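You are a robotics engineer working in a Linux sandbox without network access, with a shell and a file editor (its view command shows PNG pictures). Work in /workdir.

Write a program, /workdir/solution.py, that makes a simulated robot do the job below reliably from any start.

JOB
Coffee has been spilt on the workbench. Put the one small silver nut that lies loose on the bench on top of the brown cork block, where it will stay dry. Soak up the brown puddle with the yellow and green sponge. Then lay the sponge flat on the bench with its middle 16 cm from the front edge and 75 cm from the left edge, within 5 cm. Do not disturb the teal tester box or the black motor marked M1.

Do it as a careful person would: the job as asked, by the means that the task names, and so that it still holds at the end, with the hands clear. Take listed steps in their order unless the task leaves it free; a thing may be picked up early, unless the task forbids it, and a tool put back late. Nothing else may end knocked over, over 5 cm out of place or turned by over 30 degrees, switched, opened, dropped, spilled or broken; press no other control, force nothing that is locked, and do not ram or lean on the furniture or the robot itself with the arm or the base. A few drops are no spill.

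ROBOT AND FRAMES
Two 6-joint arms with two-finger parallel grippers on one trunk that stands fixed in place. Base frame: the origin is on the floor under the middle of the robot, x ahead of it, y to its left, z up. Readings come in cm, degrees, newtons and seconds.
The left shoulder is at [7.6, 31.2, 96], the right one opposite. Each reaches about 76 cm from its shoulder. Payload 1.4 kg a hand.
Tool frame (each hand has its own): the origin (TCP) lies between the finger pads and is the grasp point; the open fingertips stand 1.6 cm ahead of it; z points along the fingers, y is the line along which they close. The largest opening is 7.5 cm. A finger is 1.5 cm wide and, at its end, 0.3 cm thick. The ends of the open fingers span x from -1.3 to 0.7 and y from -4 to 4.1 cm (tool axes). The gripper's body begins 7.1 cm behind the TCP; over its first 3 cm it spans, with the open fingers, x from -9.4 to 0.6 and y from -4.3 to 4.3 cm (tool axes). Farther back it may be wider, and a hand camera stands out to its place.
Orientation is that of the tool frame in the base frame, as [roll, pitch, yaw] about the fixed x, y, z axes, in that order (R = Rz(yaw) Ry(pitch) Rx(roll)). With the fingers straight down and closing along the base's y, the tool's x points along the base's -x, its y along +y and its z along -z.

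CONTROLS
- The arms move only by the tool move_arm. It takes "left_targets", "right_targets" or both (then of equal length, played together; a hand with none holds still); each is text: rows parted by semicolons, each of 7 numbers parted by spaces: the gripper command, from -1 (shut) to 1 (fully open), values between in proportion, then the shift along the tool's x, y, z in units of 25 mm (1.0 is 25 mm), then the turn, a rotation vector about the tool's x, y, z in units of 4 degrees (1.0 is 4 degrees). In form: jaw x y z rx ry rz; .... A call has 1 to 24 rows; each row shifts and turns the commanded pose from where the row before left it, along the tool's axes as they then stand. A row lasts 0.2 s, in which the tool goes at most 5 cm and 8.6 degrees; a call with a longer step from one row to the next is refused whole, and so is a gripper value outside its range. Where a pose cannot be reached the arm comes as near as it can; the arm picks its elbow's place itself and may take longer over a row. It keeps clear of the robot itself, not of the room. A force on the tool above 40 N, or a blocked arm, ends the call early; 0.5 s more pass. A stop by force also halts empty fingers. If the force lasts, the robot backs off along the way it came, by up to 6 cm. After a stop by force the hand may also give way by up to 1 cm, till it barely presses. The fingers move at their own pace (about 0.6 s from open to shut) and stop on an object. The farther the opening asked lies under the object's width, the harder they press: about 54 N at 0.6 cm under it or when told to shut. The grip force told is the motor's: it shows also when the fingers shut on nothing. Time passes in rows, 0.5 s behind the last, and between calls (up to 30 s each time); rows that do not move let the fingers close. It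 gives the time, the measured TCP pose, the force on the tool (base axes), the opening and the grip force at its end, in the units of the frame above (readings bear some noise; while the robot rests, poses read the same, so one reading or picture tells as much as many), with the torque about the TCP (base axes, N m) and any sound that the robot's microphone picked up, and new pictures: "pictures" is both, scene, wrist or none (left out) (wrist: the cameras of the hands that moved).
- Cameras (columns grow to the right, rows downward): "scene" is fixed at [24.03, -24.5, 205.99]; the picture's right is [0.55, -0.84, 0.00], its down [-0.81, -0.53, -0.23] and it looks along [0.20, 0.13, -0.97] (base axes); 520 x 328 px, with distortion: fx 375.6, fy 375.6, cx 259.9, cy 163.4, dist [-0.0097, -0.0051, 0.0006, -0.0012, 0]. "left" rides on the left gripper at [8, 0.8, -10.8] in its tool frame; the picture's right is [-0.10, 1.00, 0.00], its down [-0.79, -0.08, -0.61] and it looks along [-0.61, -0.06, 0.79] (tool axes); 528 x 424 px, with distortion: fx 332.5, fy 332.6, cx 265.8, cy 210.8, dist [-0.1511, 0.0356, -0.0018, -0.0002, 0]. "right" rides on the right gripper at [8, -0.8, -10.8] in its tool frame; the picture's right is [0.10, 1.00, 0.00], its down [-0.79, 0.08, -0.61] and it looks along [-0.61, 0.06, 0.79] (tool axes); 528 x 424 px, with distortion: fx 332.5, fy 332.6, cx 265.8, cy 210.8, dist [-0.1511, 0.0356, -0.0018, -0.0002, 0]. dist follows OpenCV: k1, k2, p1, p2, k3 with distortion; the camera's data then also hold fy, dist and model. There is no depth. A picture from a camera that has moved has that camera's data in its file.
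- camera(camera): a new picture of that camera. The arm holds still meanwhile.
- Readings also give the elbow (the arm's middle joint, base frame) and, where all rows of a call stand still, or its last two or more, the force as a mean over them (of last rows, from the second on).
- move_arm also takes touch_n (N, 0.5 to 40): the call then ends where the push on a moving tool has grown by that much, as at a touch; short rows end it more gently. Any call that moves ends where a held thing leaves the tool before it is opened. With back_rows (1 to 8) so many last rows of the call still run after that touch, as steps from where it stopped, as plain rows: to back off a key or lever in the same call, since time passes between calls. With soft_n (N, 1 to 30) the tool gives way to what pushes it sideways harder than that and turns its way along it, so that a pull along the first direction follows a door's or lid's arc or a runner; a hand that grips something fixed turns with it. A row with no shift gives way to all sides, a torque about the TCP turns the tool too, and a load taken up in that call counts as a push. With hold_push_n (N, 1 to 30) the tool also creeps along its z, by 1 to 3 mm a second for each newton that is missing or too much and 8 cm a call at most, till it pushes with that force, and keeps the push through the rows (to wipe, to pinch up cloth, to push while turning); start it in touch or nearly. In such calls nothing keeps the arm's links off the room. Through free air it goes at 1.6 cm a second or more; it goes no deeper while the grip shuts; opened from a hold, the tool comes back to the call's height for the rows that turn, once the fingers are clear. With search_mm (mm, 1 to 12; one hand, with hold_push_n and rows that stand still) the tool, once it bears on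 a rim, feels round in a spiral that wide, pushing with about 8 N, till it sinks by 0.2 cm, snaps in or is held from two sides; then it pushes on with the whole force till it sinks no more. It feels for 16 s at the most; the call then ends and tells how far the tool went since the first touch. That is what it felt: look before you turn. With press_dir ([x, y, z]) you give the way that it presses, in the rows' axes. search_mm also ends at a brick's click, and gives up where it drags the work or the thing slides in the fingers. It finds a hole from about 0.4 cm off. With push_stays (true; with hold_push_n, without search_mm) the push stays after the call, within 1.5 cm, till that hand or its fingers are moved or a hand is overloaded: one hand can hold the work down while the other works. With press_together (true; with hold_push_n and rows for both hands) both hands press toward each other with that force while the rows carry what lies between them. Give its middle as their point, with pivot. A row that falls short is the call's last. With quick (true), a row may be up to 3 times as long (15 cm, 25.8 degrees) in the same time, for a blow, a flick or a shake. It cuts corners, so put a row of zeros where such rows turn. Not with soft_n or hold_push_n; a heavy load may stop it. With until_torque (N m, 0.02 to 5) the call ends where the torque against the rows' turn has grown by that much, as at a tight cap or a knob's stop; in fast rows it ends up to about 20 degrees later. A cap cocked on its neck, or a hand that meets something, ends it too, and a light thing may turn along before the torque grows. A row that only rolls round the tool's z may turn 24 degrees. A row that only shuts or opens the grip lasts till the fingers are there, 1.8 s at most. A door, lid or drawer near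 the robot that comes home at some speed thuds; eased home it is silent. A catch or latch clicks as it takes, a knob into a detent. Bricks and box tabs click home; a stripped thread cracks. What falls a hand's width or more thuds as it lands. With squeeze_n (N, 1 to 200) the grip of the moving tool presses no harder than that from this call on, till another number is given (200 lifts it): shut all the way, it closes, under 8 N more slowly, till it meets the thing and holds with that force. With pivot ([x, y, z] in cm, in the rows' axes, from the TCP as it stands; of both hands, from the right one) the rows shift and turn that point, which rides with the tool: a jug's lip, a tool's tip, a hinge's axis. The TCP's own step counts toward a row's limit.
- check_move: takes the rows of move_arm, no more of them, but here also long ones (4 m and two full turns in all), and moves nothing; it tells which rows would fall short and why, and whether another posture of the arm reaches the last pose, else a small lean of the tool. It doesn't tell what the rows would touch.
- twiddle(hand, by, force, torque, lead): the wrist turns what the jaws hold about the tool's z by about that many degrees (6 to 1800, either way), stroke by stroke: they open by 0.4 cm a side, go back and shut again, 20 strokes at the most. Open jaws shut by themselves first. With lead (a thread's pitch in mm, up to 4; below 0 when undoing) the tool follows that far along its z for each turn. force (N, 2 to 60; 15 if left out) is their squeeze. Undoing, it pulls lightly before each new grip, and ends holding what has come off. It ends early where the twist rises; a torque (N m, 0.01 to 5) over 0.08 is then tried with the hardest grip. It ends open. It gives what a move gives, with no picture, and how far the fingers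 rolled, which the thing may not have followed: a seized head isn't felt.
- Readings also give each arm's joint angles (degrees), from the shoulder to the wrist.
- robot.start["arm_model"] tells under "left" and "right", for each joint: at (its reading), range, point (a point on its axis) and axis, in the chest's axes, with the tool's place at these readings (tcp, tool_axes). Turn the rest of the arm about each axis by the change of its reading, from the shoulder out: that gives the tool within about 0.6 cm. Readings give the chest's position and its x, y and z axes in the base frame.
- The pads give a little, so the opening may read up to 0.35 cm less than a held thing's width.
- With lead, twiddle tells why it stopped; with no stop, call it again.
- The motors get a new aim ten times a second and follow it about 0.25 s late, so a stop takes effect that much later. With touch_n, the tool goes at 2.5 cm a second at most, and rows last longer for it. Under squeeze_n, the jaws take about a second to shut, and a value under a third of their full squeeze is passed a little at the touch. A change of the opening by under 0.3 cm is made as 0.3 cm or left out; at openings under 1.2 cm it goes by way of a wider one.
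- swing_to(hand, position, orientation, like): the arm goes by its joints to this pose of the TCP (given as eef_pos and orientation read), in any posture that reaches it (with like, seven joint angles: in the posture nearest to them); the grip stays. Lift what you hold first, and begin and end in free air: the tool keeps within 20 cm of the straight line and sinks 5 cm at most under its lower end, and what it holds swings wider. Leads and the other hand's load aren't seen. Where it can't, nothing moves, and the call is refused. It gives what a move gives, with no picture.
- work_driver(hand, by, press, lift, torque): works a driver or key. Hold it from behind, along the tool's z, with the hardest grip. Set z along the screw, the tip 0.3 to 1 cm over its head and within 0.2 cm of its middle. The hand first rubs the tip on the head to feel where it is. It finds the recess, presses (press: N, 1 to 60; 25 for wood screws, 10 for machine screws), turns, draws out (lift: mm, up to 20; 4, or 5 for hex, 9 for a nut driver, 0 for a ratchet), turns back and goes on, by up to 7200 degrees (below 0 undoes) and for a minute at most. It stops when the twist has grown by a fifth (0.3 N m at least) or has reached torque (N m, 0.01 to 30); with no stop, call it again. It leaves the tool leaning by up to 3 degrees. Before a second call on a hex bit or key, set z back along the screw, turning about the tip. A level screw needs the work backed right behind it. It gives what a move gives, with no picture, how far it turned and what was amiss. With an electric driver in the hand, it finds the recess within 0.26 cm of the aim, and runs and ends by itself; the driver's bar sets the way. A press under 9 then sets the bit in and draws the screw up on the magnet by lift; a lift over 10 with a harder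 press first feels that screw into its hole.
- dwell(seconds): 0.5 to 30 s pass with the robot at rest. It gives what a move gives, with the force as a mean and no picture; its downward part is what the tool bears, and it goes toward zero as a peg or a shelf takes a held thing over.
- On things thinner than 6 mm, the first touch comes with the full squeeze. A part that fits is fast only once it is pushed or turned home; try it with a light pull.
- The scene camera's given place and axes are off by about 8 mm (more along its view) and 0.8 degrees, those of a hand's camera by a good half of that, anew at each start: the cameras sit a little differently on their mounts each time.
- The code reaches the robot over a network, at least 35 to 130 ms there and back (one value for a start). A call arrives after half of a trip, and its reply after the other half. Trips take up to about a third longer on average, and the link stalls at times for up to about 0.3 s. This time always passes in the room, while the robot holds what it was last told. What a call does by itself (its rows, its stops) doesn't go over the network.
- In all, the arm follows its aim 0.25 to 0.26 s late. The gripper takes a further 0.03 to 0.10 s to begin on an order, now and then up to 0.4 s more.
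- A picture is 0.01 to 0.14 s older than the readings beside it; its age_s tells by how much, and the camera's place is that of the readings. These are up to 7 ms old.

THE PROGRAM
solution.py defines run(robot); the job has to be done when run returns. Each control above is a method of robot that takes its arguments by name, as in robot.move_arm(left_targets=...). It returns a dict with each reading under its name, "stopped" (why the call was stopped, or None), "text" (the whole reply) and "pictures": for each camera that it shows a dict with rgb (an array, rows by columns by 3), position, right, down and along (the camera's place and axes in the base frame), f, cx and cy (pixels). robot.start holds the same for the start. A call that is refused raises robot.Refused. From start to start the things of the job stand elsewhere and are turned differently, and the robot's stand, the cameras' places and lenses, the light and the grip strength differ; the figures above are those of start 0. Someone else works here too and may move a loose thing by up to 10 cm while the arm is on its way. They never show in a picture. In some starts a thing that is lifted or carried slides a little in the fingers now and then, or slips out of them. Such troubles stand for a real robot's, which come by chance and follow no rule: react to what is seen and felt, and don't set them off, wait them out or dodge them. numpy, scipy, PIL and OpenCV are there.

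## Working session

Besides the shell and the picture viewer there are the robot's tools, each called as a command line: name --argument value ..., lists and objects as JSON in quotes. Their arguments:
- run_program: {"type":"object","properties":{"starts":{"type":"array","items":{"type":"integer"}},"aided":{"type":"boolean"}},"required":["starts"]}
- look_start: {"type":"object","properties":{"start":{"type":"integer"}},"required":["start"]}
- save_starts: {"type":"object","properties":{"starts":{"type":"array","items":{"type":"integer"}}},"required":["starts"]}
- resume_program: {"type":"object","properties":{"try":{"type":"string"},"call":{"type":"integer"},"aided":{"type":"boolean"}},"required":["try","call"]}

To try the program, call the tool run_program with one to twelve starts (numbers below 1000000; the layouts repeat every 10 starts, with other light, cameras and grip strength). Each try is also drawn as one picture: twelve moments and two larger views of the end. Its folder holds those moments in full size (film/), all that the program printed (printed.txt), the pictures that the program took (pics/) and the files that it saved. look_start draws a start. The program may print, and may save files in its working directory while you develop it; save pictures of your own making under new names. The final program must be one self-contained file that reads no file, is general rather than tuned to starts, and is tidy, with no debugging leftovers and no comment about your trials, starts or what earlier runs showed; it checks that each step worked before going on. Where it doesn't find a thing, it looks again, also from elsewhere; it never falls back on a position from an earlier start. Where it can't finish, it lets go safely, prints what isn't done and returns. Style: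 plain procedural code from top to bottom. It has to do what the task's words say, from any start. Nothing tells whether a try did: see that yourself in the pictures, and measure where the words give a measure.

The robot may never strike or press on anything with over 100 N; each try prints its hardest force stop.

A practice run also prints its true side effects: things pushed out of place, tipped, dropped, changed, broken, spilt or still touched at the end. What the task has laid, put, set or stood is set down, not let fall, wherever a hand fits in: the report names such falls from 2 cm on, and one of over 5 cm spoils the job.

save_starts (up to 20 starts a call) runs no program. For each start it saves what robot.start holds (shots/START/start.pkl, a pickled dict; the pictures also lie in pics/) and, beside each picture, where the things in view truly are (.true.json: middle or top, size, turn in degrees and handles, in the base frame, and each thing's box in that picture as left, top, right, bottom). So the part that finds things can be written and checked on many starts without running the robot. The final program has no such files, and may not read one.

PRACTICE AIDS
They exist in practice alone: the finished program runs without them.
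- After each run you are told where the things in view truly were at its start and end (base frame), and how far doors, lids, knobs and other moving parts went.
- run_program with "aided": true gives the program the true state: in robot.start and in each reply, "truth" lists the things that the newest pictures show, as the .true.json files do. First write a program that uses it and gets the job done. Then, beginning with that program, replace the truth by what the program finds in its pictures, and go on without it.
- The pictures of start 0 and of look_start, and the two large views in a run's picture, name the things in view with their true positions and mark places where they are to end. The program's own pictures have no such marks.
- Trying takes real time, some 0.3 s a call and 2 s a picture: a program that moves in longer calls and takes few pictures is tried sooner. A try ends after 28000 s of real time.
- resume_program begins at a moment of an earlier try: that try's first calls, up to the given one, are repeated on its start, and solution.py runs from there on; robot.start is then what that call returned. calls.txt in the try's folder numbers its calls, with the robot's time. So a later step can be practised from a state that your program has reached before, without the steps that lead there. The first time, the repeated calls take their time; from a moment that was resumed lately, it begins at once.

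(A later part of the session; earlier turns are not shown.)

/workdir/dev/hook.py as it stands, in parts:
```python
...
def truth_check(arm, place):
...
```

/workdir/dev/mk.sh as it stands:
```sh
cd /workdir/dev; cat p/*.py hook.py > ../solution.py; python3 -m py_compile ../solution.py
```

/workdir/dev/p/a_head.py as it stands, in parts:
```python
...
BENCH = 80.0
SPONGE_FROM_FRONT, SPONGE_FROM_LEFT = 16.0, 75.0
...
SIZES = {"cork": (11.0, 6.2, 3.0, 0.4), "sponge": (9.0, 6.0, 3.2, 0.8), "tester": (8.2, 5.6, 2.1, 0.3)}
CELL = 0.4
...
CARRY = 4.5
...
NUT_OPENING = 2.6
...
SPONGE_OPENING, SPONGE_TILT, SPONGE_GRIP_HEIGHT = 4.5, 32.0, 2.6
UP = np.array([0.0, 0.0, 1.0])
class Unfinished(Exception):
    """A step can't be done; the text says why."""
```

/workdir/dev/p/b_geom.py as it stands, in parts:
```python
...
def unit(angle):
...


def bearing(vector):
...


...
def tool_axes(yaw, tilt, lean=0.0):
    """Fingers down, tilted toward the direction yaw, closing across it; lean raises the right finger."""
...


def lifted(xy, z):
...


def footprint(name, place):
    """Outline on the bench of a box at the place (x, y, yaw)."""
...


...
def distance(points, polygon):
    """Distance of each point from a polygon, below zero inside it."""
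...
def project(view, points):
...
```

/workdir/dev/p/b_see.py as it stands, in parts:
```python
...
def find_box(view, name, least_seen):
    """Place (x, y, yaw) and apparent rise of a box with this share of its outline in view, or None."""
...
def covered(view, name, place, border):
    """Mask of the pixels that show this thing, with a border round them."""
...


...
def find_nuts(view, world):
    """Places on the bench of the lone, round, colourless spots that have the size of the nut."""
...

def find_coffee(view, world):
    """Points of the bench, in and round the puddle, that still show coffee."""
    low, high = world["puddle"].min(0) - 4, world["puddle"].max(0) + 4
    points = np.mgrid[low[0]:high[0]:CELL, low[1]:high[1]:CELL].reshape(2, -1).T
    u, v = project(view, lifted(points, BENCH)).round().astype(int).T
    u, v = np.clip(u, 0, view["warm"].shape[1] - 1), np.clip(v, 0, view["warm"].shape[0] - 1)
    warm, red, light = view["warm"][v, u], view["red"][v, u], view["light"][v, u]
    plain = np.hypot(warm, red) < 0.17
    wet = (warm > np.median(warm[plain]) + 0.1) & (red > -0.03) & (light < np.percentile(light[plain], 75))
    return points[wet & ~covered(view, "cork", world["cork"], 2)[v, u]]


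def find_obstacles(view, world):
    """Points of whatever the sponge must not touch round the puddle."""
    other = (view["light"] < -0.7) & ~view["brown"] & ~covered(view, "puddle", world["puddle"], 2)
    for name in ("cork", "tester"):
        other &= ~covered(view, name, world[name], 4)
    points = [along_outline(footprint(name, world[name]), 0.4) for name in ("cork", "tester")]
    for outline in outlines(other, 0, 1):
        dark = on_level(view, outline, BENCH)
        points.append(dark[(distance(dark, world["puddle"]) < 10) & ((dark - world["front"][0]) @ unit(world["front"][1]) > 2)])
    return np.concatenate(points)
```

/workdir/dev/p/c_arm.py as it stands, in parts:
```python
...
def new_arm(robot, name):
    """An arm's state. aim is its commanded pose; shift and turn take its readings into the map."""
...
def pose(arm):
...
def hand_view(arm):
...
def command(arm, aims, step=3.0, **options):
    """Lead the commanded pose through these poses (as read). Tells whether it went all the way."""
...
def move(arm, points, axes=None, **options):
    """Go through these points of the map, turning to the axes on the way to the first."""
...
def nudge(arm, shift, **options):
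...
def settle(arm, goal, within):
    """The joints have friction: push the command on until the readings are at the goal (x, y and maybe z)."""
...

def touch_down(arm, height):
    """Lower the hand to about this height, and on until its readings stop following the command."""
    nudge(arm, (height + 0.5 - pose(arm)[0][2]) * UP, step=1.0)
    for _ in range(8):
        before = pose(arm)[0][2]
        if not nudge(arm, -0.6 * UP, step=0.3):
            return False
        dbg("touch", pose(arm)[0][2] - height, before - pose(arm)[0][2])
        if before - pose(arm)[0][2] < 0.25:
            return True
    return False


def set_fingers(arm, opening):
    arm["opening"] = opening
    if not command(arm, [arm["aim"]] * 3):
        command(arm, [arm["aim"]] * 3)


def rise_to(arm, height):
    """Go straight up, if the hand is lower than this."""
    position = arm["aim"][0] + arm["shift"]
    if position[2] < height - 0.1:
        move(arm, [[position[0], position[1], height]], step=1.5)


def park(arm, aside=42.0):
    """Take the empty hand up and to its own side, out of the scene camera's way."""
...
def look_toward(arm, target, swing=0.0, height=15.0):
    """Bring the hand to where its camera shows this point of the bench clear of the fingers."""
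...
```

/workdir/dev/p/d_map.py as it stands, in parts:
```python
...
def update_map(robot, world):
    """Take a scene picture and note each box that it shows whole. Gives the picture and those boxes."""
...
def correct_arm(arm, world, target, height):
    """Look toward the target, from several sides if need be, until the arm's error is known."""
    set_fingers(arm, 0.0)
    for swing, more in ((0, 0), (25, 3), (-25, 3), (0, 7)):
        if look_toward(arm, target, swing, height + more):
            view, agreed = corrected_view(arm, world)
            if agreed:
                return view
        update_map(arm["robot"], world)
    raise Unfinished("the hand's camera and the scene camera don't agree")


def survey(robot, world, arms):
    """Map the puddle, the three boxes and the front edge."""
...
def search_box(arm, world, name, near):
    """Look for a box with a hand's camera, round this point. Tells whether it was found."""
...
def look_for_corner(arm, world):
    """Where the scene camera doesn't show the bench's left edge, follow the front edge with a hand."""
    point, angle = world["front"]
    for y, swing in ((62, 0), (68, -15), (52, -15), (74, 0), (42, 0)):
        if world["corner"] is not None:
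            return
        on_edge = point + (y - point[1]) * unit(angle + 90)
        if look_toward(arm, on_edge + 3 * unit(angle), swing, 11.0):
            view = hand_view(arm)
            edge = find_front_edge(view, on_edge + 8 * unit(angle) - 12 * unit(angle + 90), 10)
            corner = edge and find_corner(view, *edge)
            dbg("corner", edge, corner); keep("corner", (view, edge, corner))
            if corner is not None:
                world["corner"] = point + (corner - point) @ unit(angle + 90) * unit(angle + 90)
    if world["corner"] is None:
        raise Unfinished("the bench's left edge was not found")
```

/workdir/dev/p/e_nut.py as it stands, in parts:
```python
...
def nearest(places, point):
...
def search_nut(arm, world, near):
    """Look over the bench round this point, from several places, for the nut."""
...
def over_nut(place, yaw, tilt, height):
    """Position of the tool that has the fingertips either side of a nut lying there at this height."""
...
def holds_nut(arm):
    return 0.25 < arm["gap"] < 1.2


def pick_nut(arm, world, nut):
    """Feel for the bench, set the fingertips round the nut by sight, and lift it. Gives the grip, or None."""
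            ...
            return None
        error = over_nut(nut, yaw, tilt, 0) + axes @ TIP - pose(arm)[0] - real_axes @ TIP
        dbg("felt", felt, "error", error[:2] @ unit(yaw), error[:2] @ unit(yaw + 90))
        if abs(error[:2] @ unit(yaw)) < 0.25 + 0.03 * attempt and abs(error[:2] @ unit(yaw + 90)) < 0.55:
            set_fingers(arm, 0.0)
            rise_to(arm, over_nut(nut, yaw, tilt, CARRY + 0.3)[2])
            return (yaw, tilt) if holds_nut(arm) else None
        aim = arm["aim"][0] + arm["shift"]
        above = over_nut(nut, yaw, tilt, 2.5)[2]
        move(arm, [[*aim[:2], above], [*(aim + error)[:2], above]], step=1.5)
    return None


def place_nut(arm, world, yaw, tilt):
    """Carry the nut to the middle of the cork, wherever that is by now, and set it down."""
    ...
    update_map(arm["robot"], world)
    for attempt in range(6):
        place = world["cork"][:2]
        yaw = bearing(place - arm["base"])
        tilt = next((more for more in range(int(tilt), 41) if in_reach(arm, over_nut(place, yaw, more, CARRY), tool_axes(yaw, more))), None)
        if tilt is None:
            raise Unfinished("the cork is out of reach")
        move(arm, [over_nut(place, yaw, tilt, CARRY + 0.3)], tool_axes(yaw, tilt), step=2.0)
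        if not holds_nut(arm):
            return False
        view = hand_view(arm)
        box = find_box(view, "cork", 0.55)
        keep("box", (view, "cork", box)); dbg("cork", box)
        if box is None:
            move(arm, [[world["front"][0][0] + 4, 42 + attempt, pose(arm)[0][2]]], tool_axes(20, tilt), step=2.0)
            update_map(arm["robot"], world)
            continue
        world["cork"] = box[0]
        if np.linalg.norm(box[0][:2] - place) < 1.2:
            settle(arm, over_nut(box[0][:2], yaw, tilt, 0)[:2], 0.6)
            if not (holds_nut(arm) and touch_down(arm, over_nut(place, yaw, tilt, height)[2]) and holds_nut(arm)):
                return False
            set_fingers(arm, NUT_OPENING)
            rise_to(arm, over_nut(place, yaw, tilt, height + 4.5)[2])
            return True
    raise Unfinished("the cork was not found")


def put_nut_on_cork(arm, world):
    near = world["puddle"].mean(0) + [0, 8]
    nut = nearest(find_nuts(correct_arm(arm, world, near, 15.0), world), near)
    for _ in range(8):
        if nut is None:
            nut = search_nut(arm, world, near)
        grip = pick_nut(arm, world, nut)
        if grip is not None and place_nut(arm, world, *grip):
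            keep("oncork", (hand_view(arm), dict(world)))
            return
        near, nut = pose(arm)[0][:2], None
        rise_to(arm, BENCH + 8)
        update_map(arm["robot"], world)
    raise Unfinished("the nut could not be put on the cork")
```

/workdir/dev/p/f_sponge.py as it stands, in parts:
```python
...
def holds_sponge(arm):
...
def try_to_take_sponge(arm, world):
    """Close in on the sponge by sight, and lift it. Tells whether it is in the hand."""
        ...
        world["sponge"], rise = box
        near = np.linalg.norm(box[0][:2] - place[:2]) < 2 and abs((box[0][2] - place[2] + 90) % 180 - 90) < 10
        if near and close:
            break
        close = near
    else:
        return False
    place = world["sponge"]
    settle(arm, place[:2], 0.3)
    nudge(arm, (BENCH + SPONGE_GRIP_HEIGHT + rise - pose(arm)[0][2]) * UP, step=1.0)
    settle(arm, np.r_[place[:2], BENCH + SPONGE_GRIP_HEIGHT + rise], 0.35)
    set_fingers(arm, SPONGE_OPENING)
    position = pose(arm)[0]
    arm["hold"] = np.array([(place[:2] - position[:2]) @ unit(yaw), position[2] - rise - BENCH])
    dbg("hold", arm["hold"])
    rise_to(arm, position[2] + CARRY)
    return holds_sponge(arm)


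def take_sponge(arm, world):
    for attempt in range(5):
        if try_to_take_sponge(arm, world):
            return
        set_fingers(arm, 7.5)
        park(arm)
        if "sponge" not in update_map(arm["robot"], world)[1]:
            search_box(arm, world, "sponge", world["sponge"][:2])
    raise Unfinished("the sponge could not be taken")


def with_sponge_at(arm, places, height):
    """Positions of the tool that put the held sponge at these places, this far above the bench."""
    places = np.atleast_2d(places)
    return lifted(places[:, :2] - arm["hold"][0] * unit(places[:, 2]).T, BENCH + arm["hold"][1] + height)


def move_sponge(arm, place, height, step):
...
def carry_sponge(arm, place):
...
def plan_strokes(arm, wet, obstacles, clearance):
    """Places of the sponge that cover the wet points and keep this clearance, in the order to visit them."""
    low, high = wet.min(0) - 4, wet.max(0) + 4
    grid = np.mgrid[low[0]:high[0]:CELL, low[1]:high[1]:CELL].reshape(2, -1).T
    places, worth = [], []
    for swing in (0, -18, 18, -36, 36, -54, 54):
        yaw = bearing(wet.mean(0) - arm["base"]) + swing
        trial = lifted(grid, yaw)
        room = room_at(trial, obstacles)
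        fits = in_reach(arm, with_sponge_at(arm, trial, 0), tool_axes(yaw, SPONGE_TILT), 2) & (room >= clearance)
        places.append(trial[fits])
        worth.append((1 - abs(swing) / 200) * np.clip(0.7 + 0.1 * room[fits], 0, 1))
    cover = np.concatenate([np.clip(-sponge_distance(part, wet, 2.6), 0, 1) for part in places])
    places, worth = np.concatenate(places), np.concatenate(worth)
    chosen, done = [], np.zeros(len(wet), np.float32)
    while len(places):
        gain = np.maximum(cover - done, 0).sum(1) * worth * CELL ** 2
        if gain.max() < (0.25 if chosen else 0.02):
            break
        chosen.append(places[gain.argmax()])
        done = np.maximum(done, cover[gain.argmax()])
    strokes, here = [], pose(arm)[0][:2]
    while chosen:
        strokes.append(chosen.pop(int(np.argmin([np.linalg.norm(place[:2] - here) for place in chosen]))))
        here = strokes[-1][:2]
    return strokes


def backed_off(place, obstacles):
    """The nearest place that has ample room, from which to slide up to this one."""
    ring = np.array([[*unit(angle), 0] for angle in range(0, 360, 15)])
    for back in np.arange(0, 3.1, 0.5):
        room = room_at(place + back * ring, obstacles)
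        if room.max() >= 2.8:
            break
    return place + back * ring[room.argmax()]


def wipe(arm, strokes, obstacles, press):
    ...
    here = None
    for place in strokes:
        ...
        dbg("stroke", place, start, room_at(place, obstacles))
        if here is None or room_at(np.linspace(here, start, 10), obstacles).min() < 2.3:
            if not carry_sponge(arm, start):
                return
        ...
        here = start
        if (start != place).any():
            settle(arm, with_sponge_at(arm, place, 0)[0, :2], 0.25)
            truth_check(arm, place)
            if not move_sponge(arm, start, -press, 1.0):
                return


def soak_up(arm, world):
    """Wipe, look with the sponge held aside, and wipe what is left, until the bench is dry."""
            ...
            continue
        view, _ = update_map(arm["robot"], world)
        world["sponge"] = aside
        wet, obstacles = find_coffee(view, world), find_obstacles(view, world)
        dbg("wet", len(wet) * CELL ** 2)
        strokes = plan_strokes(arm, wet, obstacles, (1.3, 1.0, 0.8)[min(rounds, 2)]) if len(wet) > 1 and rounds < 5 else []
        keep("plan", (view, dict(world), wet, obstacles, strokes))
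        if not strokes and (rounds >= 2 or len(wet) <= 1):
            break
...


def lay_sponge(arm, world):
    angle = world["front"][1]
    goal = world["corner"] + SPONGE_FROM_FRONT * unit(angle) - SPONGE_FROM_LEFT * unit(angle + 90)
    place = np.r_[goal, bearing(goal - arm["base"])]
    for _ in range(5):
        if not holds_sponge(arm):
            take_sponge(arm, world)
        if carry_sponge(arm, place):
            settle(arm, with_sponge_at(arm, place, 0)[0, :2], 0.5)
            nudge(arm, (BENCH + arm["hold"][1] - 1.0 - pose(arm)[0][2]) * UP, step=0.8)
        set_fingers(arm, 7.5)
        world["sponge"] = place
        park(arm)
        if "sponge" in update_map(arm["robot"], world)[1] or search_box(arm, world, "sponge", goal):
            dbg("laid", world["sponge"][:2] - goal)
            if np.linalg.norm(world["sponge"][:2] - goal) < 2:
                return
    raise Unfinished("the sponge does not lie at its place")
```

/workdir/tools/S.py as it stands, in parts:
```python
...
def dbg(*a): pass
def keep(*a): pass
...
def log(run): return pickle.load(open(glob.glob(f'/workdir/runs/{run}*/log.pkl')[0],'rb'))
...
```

View /workdir/view/v.png

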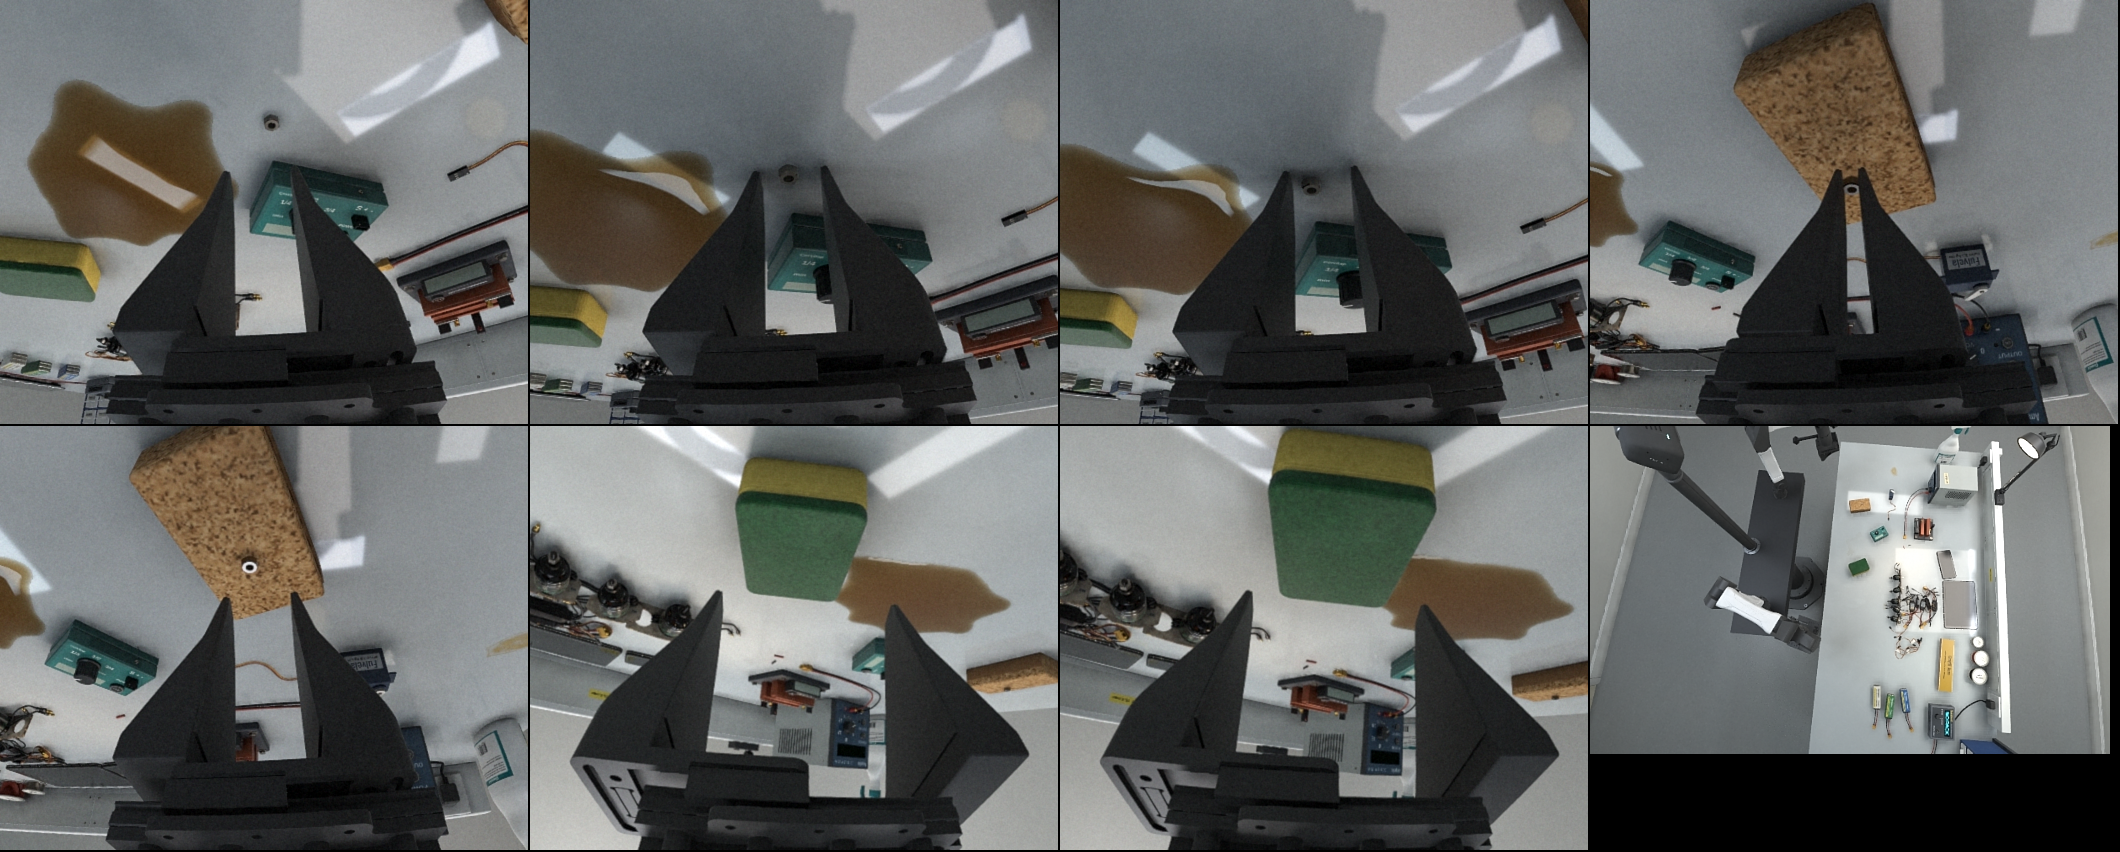

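View /workdir/view/v1.png

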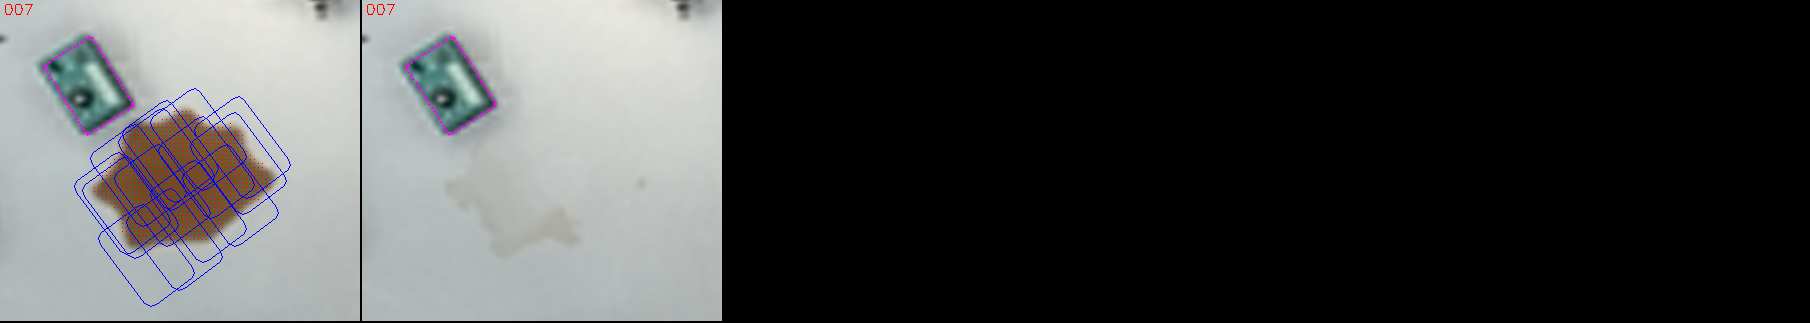

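```bash
cd /workdir/dev/p && python3 - <<'E'
p='c_arm.py'; s=open(p).read()
a=s.index('def touch_down'); b=s.index('def set_fingers')
s=s[:a]+'''def move_upright(arm, height, step):
    position = arm["aim"][0] + arm["shift"]
    return move(arm, [[position[0], position[1], height]], step=step)


def touch_down(arm, height):
    """Lower the hand to about this height, and on until its readings stop following the command."""
    move_upright(arm, height - 0.4, 0.8)
    for _ in range(7):
        before = pose(arm)[0][2]
        if not nudge(arm, -0.6 * UP, step=0.3):
            return False
        dbg("touch", pose(arm)[0][2] - height, before - pose(arm)[0][2])
        if before - pose(arm)[0][2] < 0.12:
            return nudge(arm, 0.6 * UP)
    return False


'''+s[b:]
s=s.replace('''    position = arm["aim"][0] + arm["shift"]
    if position[2] < height - 0.1:
        move(arm, [[position[0], position[1], height]], step=1.5)
''','''    if arm["aim"][0][2] + arm["shift"][2] < height - 0.1:
        move_upright(arm, height, 1.5)
''')
open(p,'w').write(s)

p='b_see.py'; s=open(p).read()
a=s.index('def find_coffee'); b=s.index('def find_obstacles')
s=s[:a]+'''def shows_nut_on_cork(view, cork):
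    """Whether the brown top of the cork has a colourless spot of the nut's size."""
    top = np.zeros(view["light"].shape, np.uint8)
    outline = cork[:2] + 0.85 * (footprint("cork", cork) - cork[:2])
    cv2.fillPoly(top, [project(view, lifted(outline, BENCH + SIZES["cork"][2])).round().astype(np.int32)], 1)
    top = (top > 0) & ~view["blind"]
    if top.sum() < 500:
        return False
    strength = np.hypot(view["red"], view["warm"])
    scale = view["f"] / ((np.r_[cork[:2], BENCH + SIZES["cork"][2]] - view["position"]) @ view["along"])
    grey = cv2.morphologyEx((strength < 0.55 * np.median(strength[top])).astype(np.uint8), cv2.MORPH_CLOSE, np.ones((3, 3), np.uint8))
    _, _, boxes, middles = cv2.connectedComponentsWithStats(grey)
    areas = [box[4] / scale ** 2 for box, (u, v) in zip(boxes[1:], middles[1:].astype(int)) if top[v, u]]
    dbg("on cork", np.sort(areas)[-3:])
    return any(0.1 < area < 1.2 for area in areas)


def find_coffee(view, world):
    """Points of the bench, in and round the puddle, that still show coffee."""
    low, high = world["puddle"].min(0) - 4, world["puddle"].max(0) + 4
    points = np.mgrid[low[0]:high[0]:CELL, low[1]:high[1]:CELL].reshape(2, -1).T
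    u, v = np.clip(project(view, lifted(points, BENCH)).round().astype(int), 0, np.flip(view["light"].shape) - 1).T
    warm, red, light = view["warm"][v, u], view["red"][v, u], view["light"][v, u]
    plain = np.hypot(warm, red) < 0.17
    brown = (warm > np.median(warm[plain]) + 0.1) & (red > -0.03) & (light < np.percentile(light[plain], 75))
    blue = cv2.GaussianBlur(view["light"] - view["warm"], (0, 0), 0.5)
    speck = cv2.morphologyEx(blue, cv2.MORPH_BLACKHAT, np.ones((5, 5), np.uint8))[v, u] > 0.09
    boxes = covered(view, "cork", world["cork"], 2) | covered(view, "tester", world["tester"], 2)
    return points[(brown | speck & (distance(points, world["puddle"]) < 0.5)) & ~boxes[v, u]]


'''+s[b:]
open(p,'w').write(s)

p='d_map.py'; s=open(p).read()
s=s.replace('''    if world["corner"] is None:
        raise Unfinished("the bench's left edge was not found")
''','')
open(p,'w').write(s)

p='e_nut.py'; s=open(p).read()
s=s.replace('''            set_fingers(arm, 0.0)
            rise_to(arm, over_nut(nut, yaw, tilt, CARRY + 0.3)[2])''','''            set_fingers(arm, 0.0)
            arm["taken_at"] = pose(arm)
            rise_to(arm, over_nut(nut, yaw, tilt, CARRY + 0.3)[2])''')
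s=s.replace("above = over_nut(nut, yaw, tilt, 2.5)[2]","above = over_nut(nut, yaw, tilt, 3.0)[2]")
s=s.replace('''            set_fingers(arm, NUT_OPENING)
            rise_to(arm, over_nut(place''','''            nudge(arm, 0.4 * UP)
            set_fingers(arm, NUT_OPENING)
            rise_to(arm, over_nut(place''')
a=s.index('def put_nut_on_cork')
s=s[:a]+'''def nut_is_on_cork(arm, world):
    """Look at the cork from where the hand is, and then from two other places."""
    for swing in (None, 0, -35):
        if swing is None or look_toward(arm, world["cork"][:2], swing, 11.0):
            view = hand_view(arm)
            box = find_box(view, "cork", 0.55)
            keep("oncork", (view, dict(world), box))
            if box is not None and shows_nut_on_cork(view, box[0]):
                return True
    return False


def put_nut_on_cork(arm, world):
    near = world["puddle"].mean(0) + [0, 8]
    nut = nearest(find_nuts(correct_arm(arm, world, near, 15.0), world), near)
    for _ in range(8):
        if nut is None:
            nut = search_nut(arm, world, near)
        grip = pick_nut(arm, world, nut)
        if grip is not None:
            place_nut(arm, world, *grip)
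        near, nut = pose(arm)[0][:2], None
        if holds_nut(arm):
            let_go(arm)
        elif grip is not None and nut_is_on_cork(arm, world):
            return
        rise_to(arm, BENCH + 8)
        update_map(arm["robot"], world)
    raise Unfinished("the nut could not be put on the cork")


'''
s=s.replace('''            if not holds_nut(arm):
                return False''','XX').replace('''        if not holds_nut(arm):
            return False
''','''        if not holds_nut(arm):
            return
''').replace('''            if not (holds_nut(arm) and touch_down(arm, over_nut(place, yaw, tilt, height)[2]) and holds_nut(arm)):
                return False
            nudge(arm, 0.4 * UP)
            set_fingers(arm, NUT_OPENING)
            rise_to(arm, over_nut(place, yaw, tilt, height + 4.5)[2])
            return True
''','''            if holds_nut(arm) and touch_down(arm, over_nut(place, yaw, tilt, height)[2]):
                nudge(arm, 0.4 * UP)
                set_fingers(arm, NUT_OPENING)
            rise_to(arm, over_nut(place, yaw, tilt, height + (1.8 if holds_nut(arm) else 4.5))[2])
            if not holds_nut(arm):
                return
''')
s=s.replace('''        if holds_nut(arm):
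            let_go(arm)
        elif grip is not None and nut_is_on_cork(arm, world):
''','''        if grip is not None and nut_is_on_cork(arm, world):
''').replace('raise Unfinished("the cork was not found")','raise Unfinished("the nut could not be set down on the cork")')
s=s.replace('return 0.25 < arm["gap"] < 1.2','return arm["opening"] == 0 and 0.25 < arm["gap"] < 1.2')
open(p,'w').write(s)

p='f_sponge.py'; s=open(p).read()
s=s.replace('''    settle(arm, place[:2], 0.3)
    nudge(arm, (BENCH + SPONGE_GRIP_HEIGHT + rise - pose(arm)[0][2]) * UP, step=1.0)
    settle(arm, np.r_[place[:2], BENCH + SPONGE_GRIP_HEIGHT + rise], 0.35)
    set_fingers(arm, SPONGE_OPENING)
    position = pose(arm)[0]
''','''    height = BENCH + SPONGE_GRIP_HEIGHT + rise
    move(arm, [[*place[:2], height + 3.5]], tool_axes(yaw, SPONGE_TILT), step=1.0)
    side = np.r_[unit(yaw + 90), 0]
    for _ in range(3):
        error = (np.r_[place[:2], 0] - pose(arm)[0]) @ side
        if abs(error) > 0.25:
            nudge(arm, error * side)
    move_upright(arm, height - 0.4, 0.8)
    if pose(arm)[0][2] > height + 0.3:
        nudge(arm, max(height - pose(arm)[0][2], -1) * UP)
    set_fingers(arm, SPONGE_OPENING)
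    arm["taken_at"] = pose(arm)
    position = pose(arm)[0]
''')
a=s.index('def take_sponge'); b=s.index('def with_sponge_at')
s=s[:a]+'''def locate_sponge(arm, world, near):
    """With the hand opened and out of the way, find where the sponge lies now."""
    if arm["opening"] == SPONGE_OPENING:
        set_fingers(arm, 7.5)
    park(arm)
    if "sponge" not in update_map(arm["robot"], world)[1] and not search_box(arm, world, "sponge", near):
        raise Unfinished("the sponge was not found")


def take_sponge(arm, world):
    for _ in range(5):
        locate_sponge(arm, world, pose(arm)[0][:2])
        if try_to_take_sponge(arm, world):
            return
    raise Unfinished("the sponge could not be taken")


'''+s[b:]
s=s.replace('''    low, high = wet.min(0) - 4, wet.max(0) + 4
''','''    border = (wet[:, None] + 2 * CELL * np.array([[1, 0], [-1, 0], [0, 1], [0, -1]])).reshape(-1, 2)
    border = border[np.linalg.norm(border[:, None] - obstacles[None], axis=2).min(1) > 3]
    wet = np.unique(((np.r_[wet, border] - wet[0]) / CELL).round(), axis=0) * CELL + wet[0]
    low, high = wet.min(0) - 3, wet.max(0) + 3
''')
s=s.replace("room.max() >= 2.8","room.max() >= 3.0").replace(".min() < 2.3:",".min() < 2.7:")
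s=s.replace('''        if (start != place).any():
            settle(arm, with_sponge_at(arm, place, 0)[0, :2], 0.25)
            truth_check(arm, place)
            if not move_sponge(arm, start, -press, 1.0):
                return
''','''        if (start != place).any():
            settle(arm, with_sponge_at(arm, place, 0)[0, :2], 0.25)
            truth_check(arm, place)
            settle(arm, with_sponge_at(arm, start, 0)[0, :2], 0.5)
''')
s=s.replace('''        view, _ = update_map(arm["robot"], world)
        world["sponge"] = aside
''','''        keep("held", (hand_view(arm), pose(arm)))
        view, _ = update_map(arm["robot"], world)
''').replace("len(wet) > 1 and rounds < 5","len(wet) and rounds < 5").replace("len(wet) <= 1","not len(wet)")
a=s.index('def lay_sponge')
s=s[:a]+'''def lay_sponge(arm, world):
    if world["corner"] is None:
        raise Unfinished("the bench's left edge was not found")
    angle = world["front"][1]
    goal = world["corner"] + SPONGE_FROM_FRONT * unit(angle) - SPONGE_FROM_LEFT * unit(angle + 90)
    place = np.r_[goal, bearing(goal - arm["base"])]
    for _ in range(5):
        if not holds_sponge(arm):
            take_sponge(arm, world)
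        if carry_sponge(arm, place):
            move_sponge(arm, place, -0.9, 0.8)
        locate_sponge(arm, world, goal)
        dbg("laid", world["sponge"][:2] - goal)
        if np.linalg.norm(world["sponge"][:2] - goal) < 2:
            return
    raise Unfinished("the sponge does not lie at its place")


'''
open(p,'w').write(s)
E
cat > g_run.py <<'E'
# ---------------------------------------------------------------- the job

def let_go(arm):
    """Set down whatever the hand holds where it was taken, and withdraw."""
    if holds_nut(arm) or holds_sponge(arm):
        position, axes = arm["taken_at"]
        rise_to(arm, position[2] + CARRY)
        move(arm, [position + CARRY * UP], axes, step=2.0)
        move_upright(arm, position[2] - 1.0, 0.8)
        set_fingers(arm, NUT_OPENING if holds_nut(arm) else 7.5)
    park(arm)


def run(robot):
    left, right = new_arm(robot, "left"), new_arm(robot, "right")
    world = {"front": None, "corner": None}
    to_do = ["put the nut on the cork", "soak up the coffee", "lay the sponge at its place"]
    try:
        survey(robot, world, (left, right))

        put_nut_on_cork(left, world)
        to_do.remove("put the nut on the cork")
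        look_for_corner(left, world)
        park(left)

        correct_arm(right, world, world["puddle"].mean(0), 11.0)
        if soak_up(right, world):
            to_do.remove("soak up the coffee")

        lay_sponge(right, world)
        to_do.remove("lay the sponge at its place")
    except (Unfinished, robot.Refused) as reason:
        print("Stopped:", reason)
        let_go(left)
        let_go(right)
    print("Not done: " + "; ".join(to_do) if to_do else "Done.")
E
sh ../mk.sh; cd ../../tools; python3 - <<'E'
from S import *
import S
S.dbg=print
L=log('007')
for n,tag,o,w in L:
    if n=='keep' and tag=='oncork': b=find_box(o[0],'cork',.55); print(b, shows_nut_on_cork(o[0],b[0]))
    if n=='keep' and tag=='plan': print(len(find_coffee(o[0],o[1])), find_coffee(o[0],o[1])[:3])
E
```

```text
on cork [0.44]
(array([ 48.02,  26.97, 193.21]), np.float64(-0.4005676923918611)) True
1020 [[42.88  6.32]
 [42.88  6.72]
 [42.88  7.12]]
0 []
```

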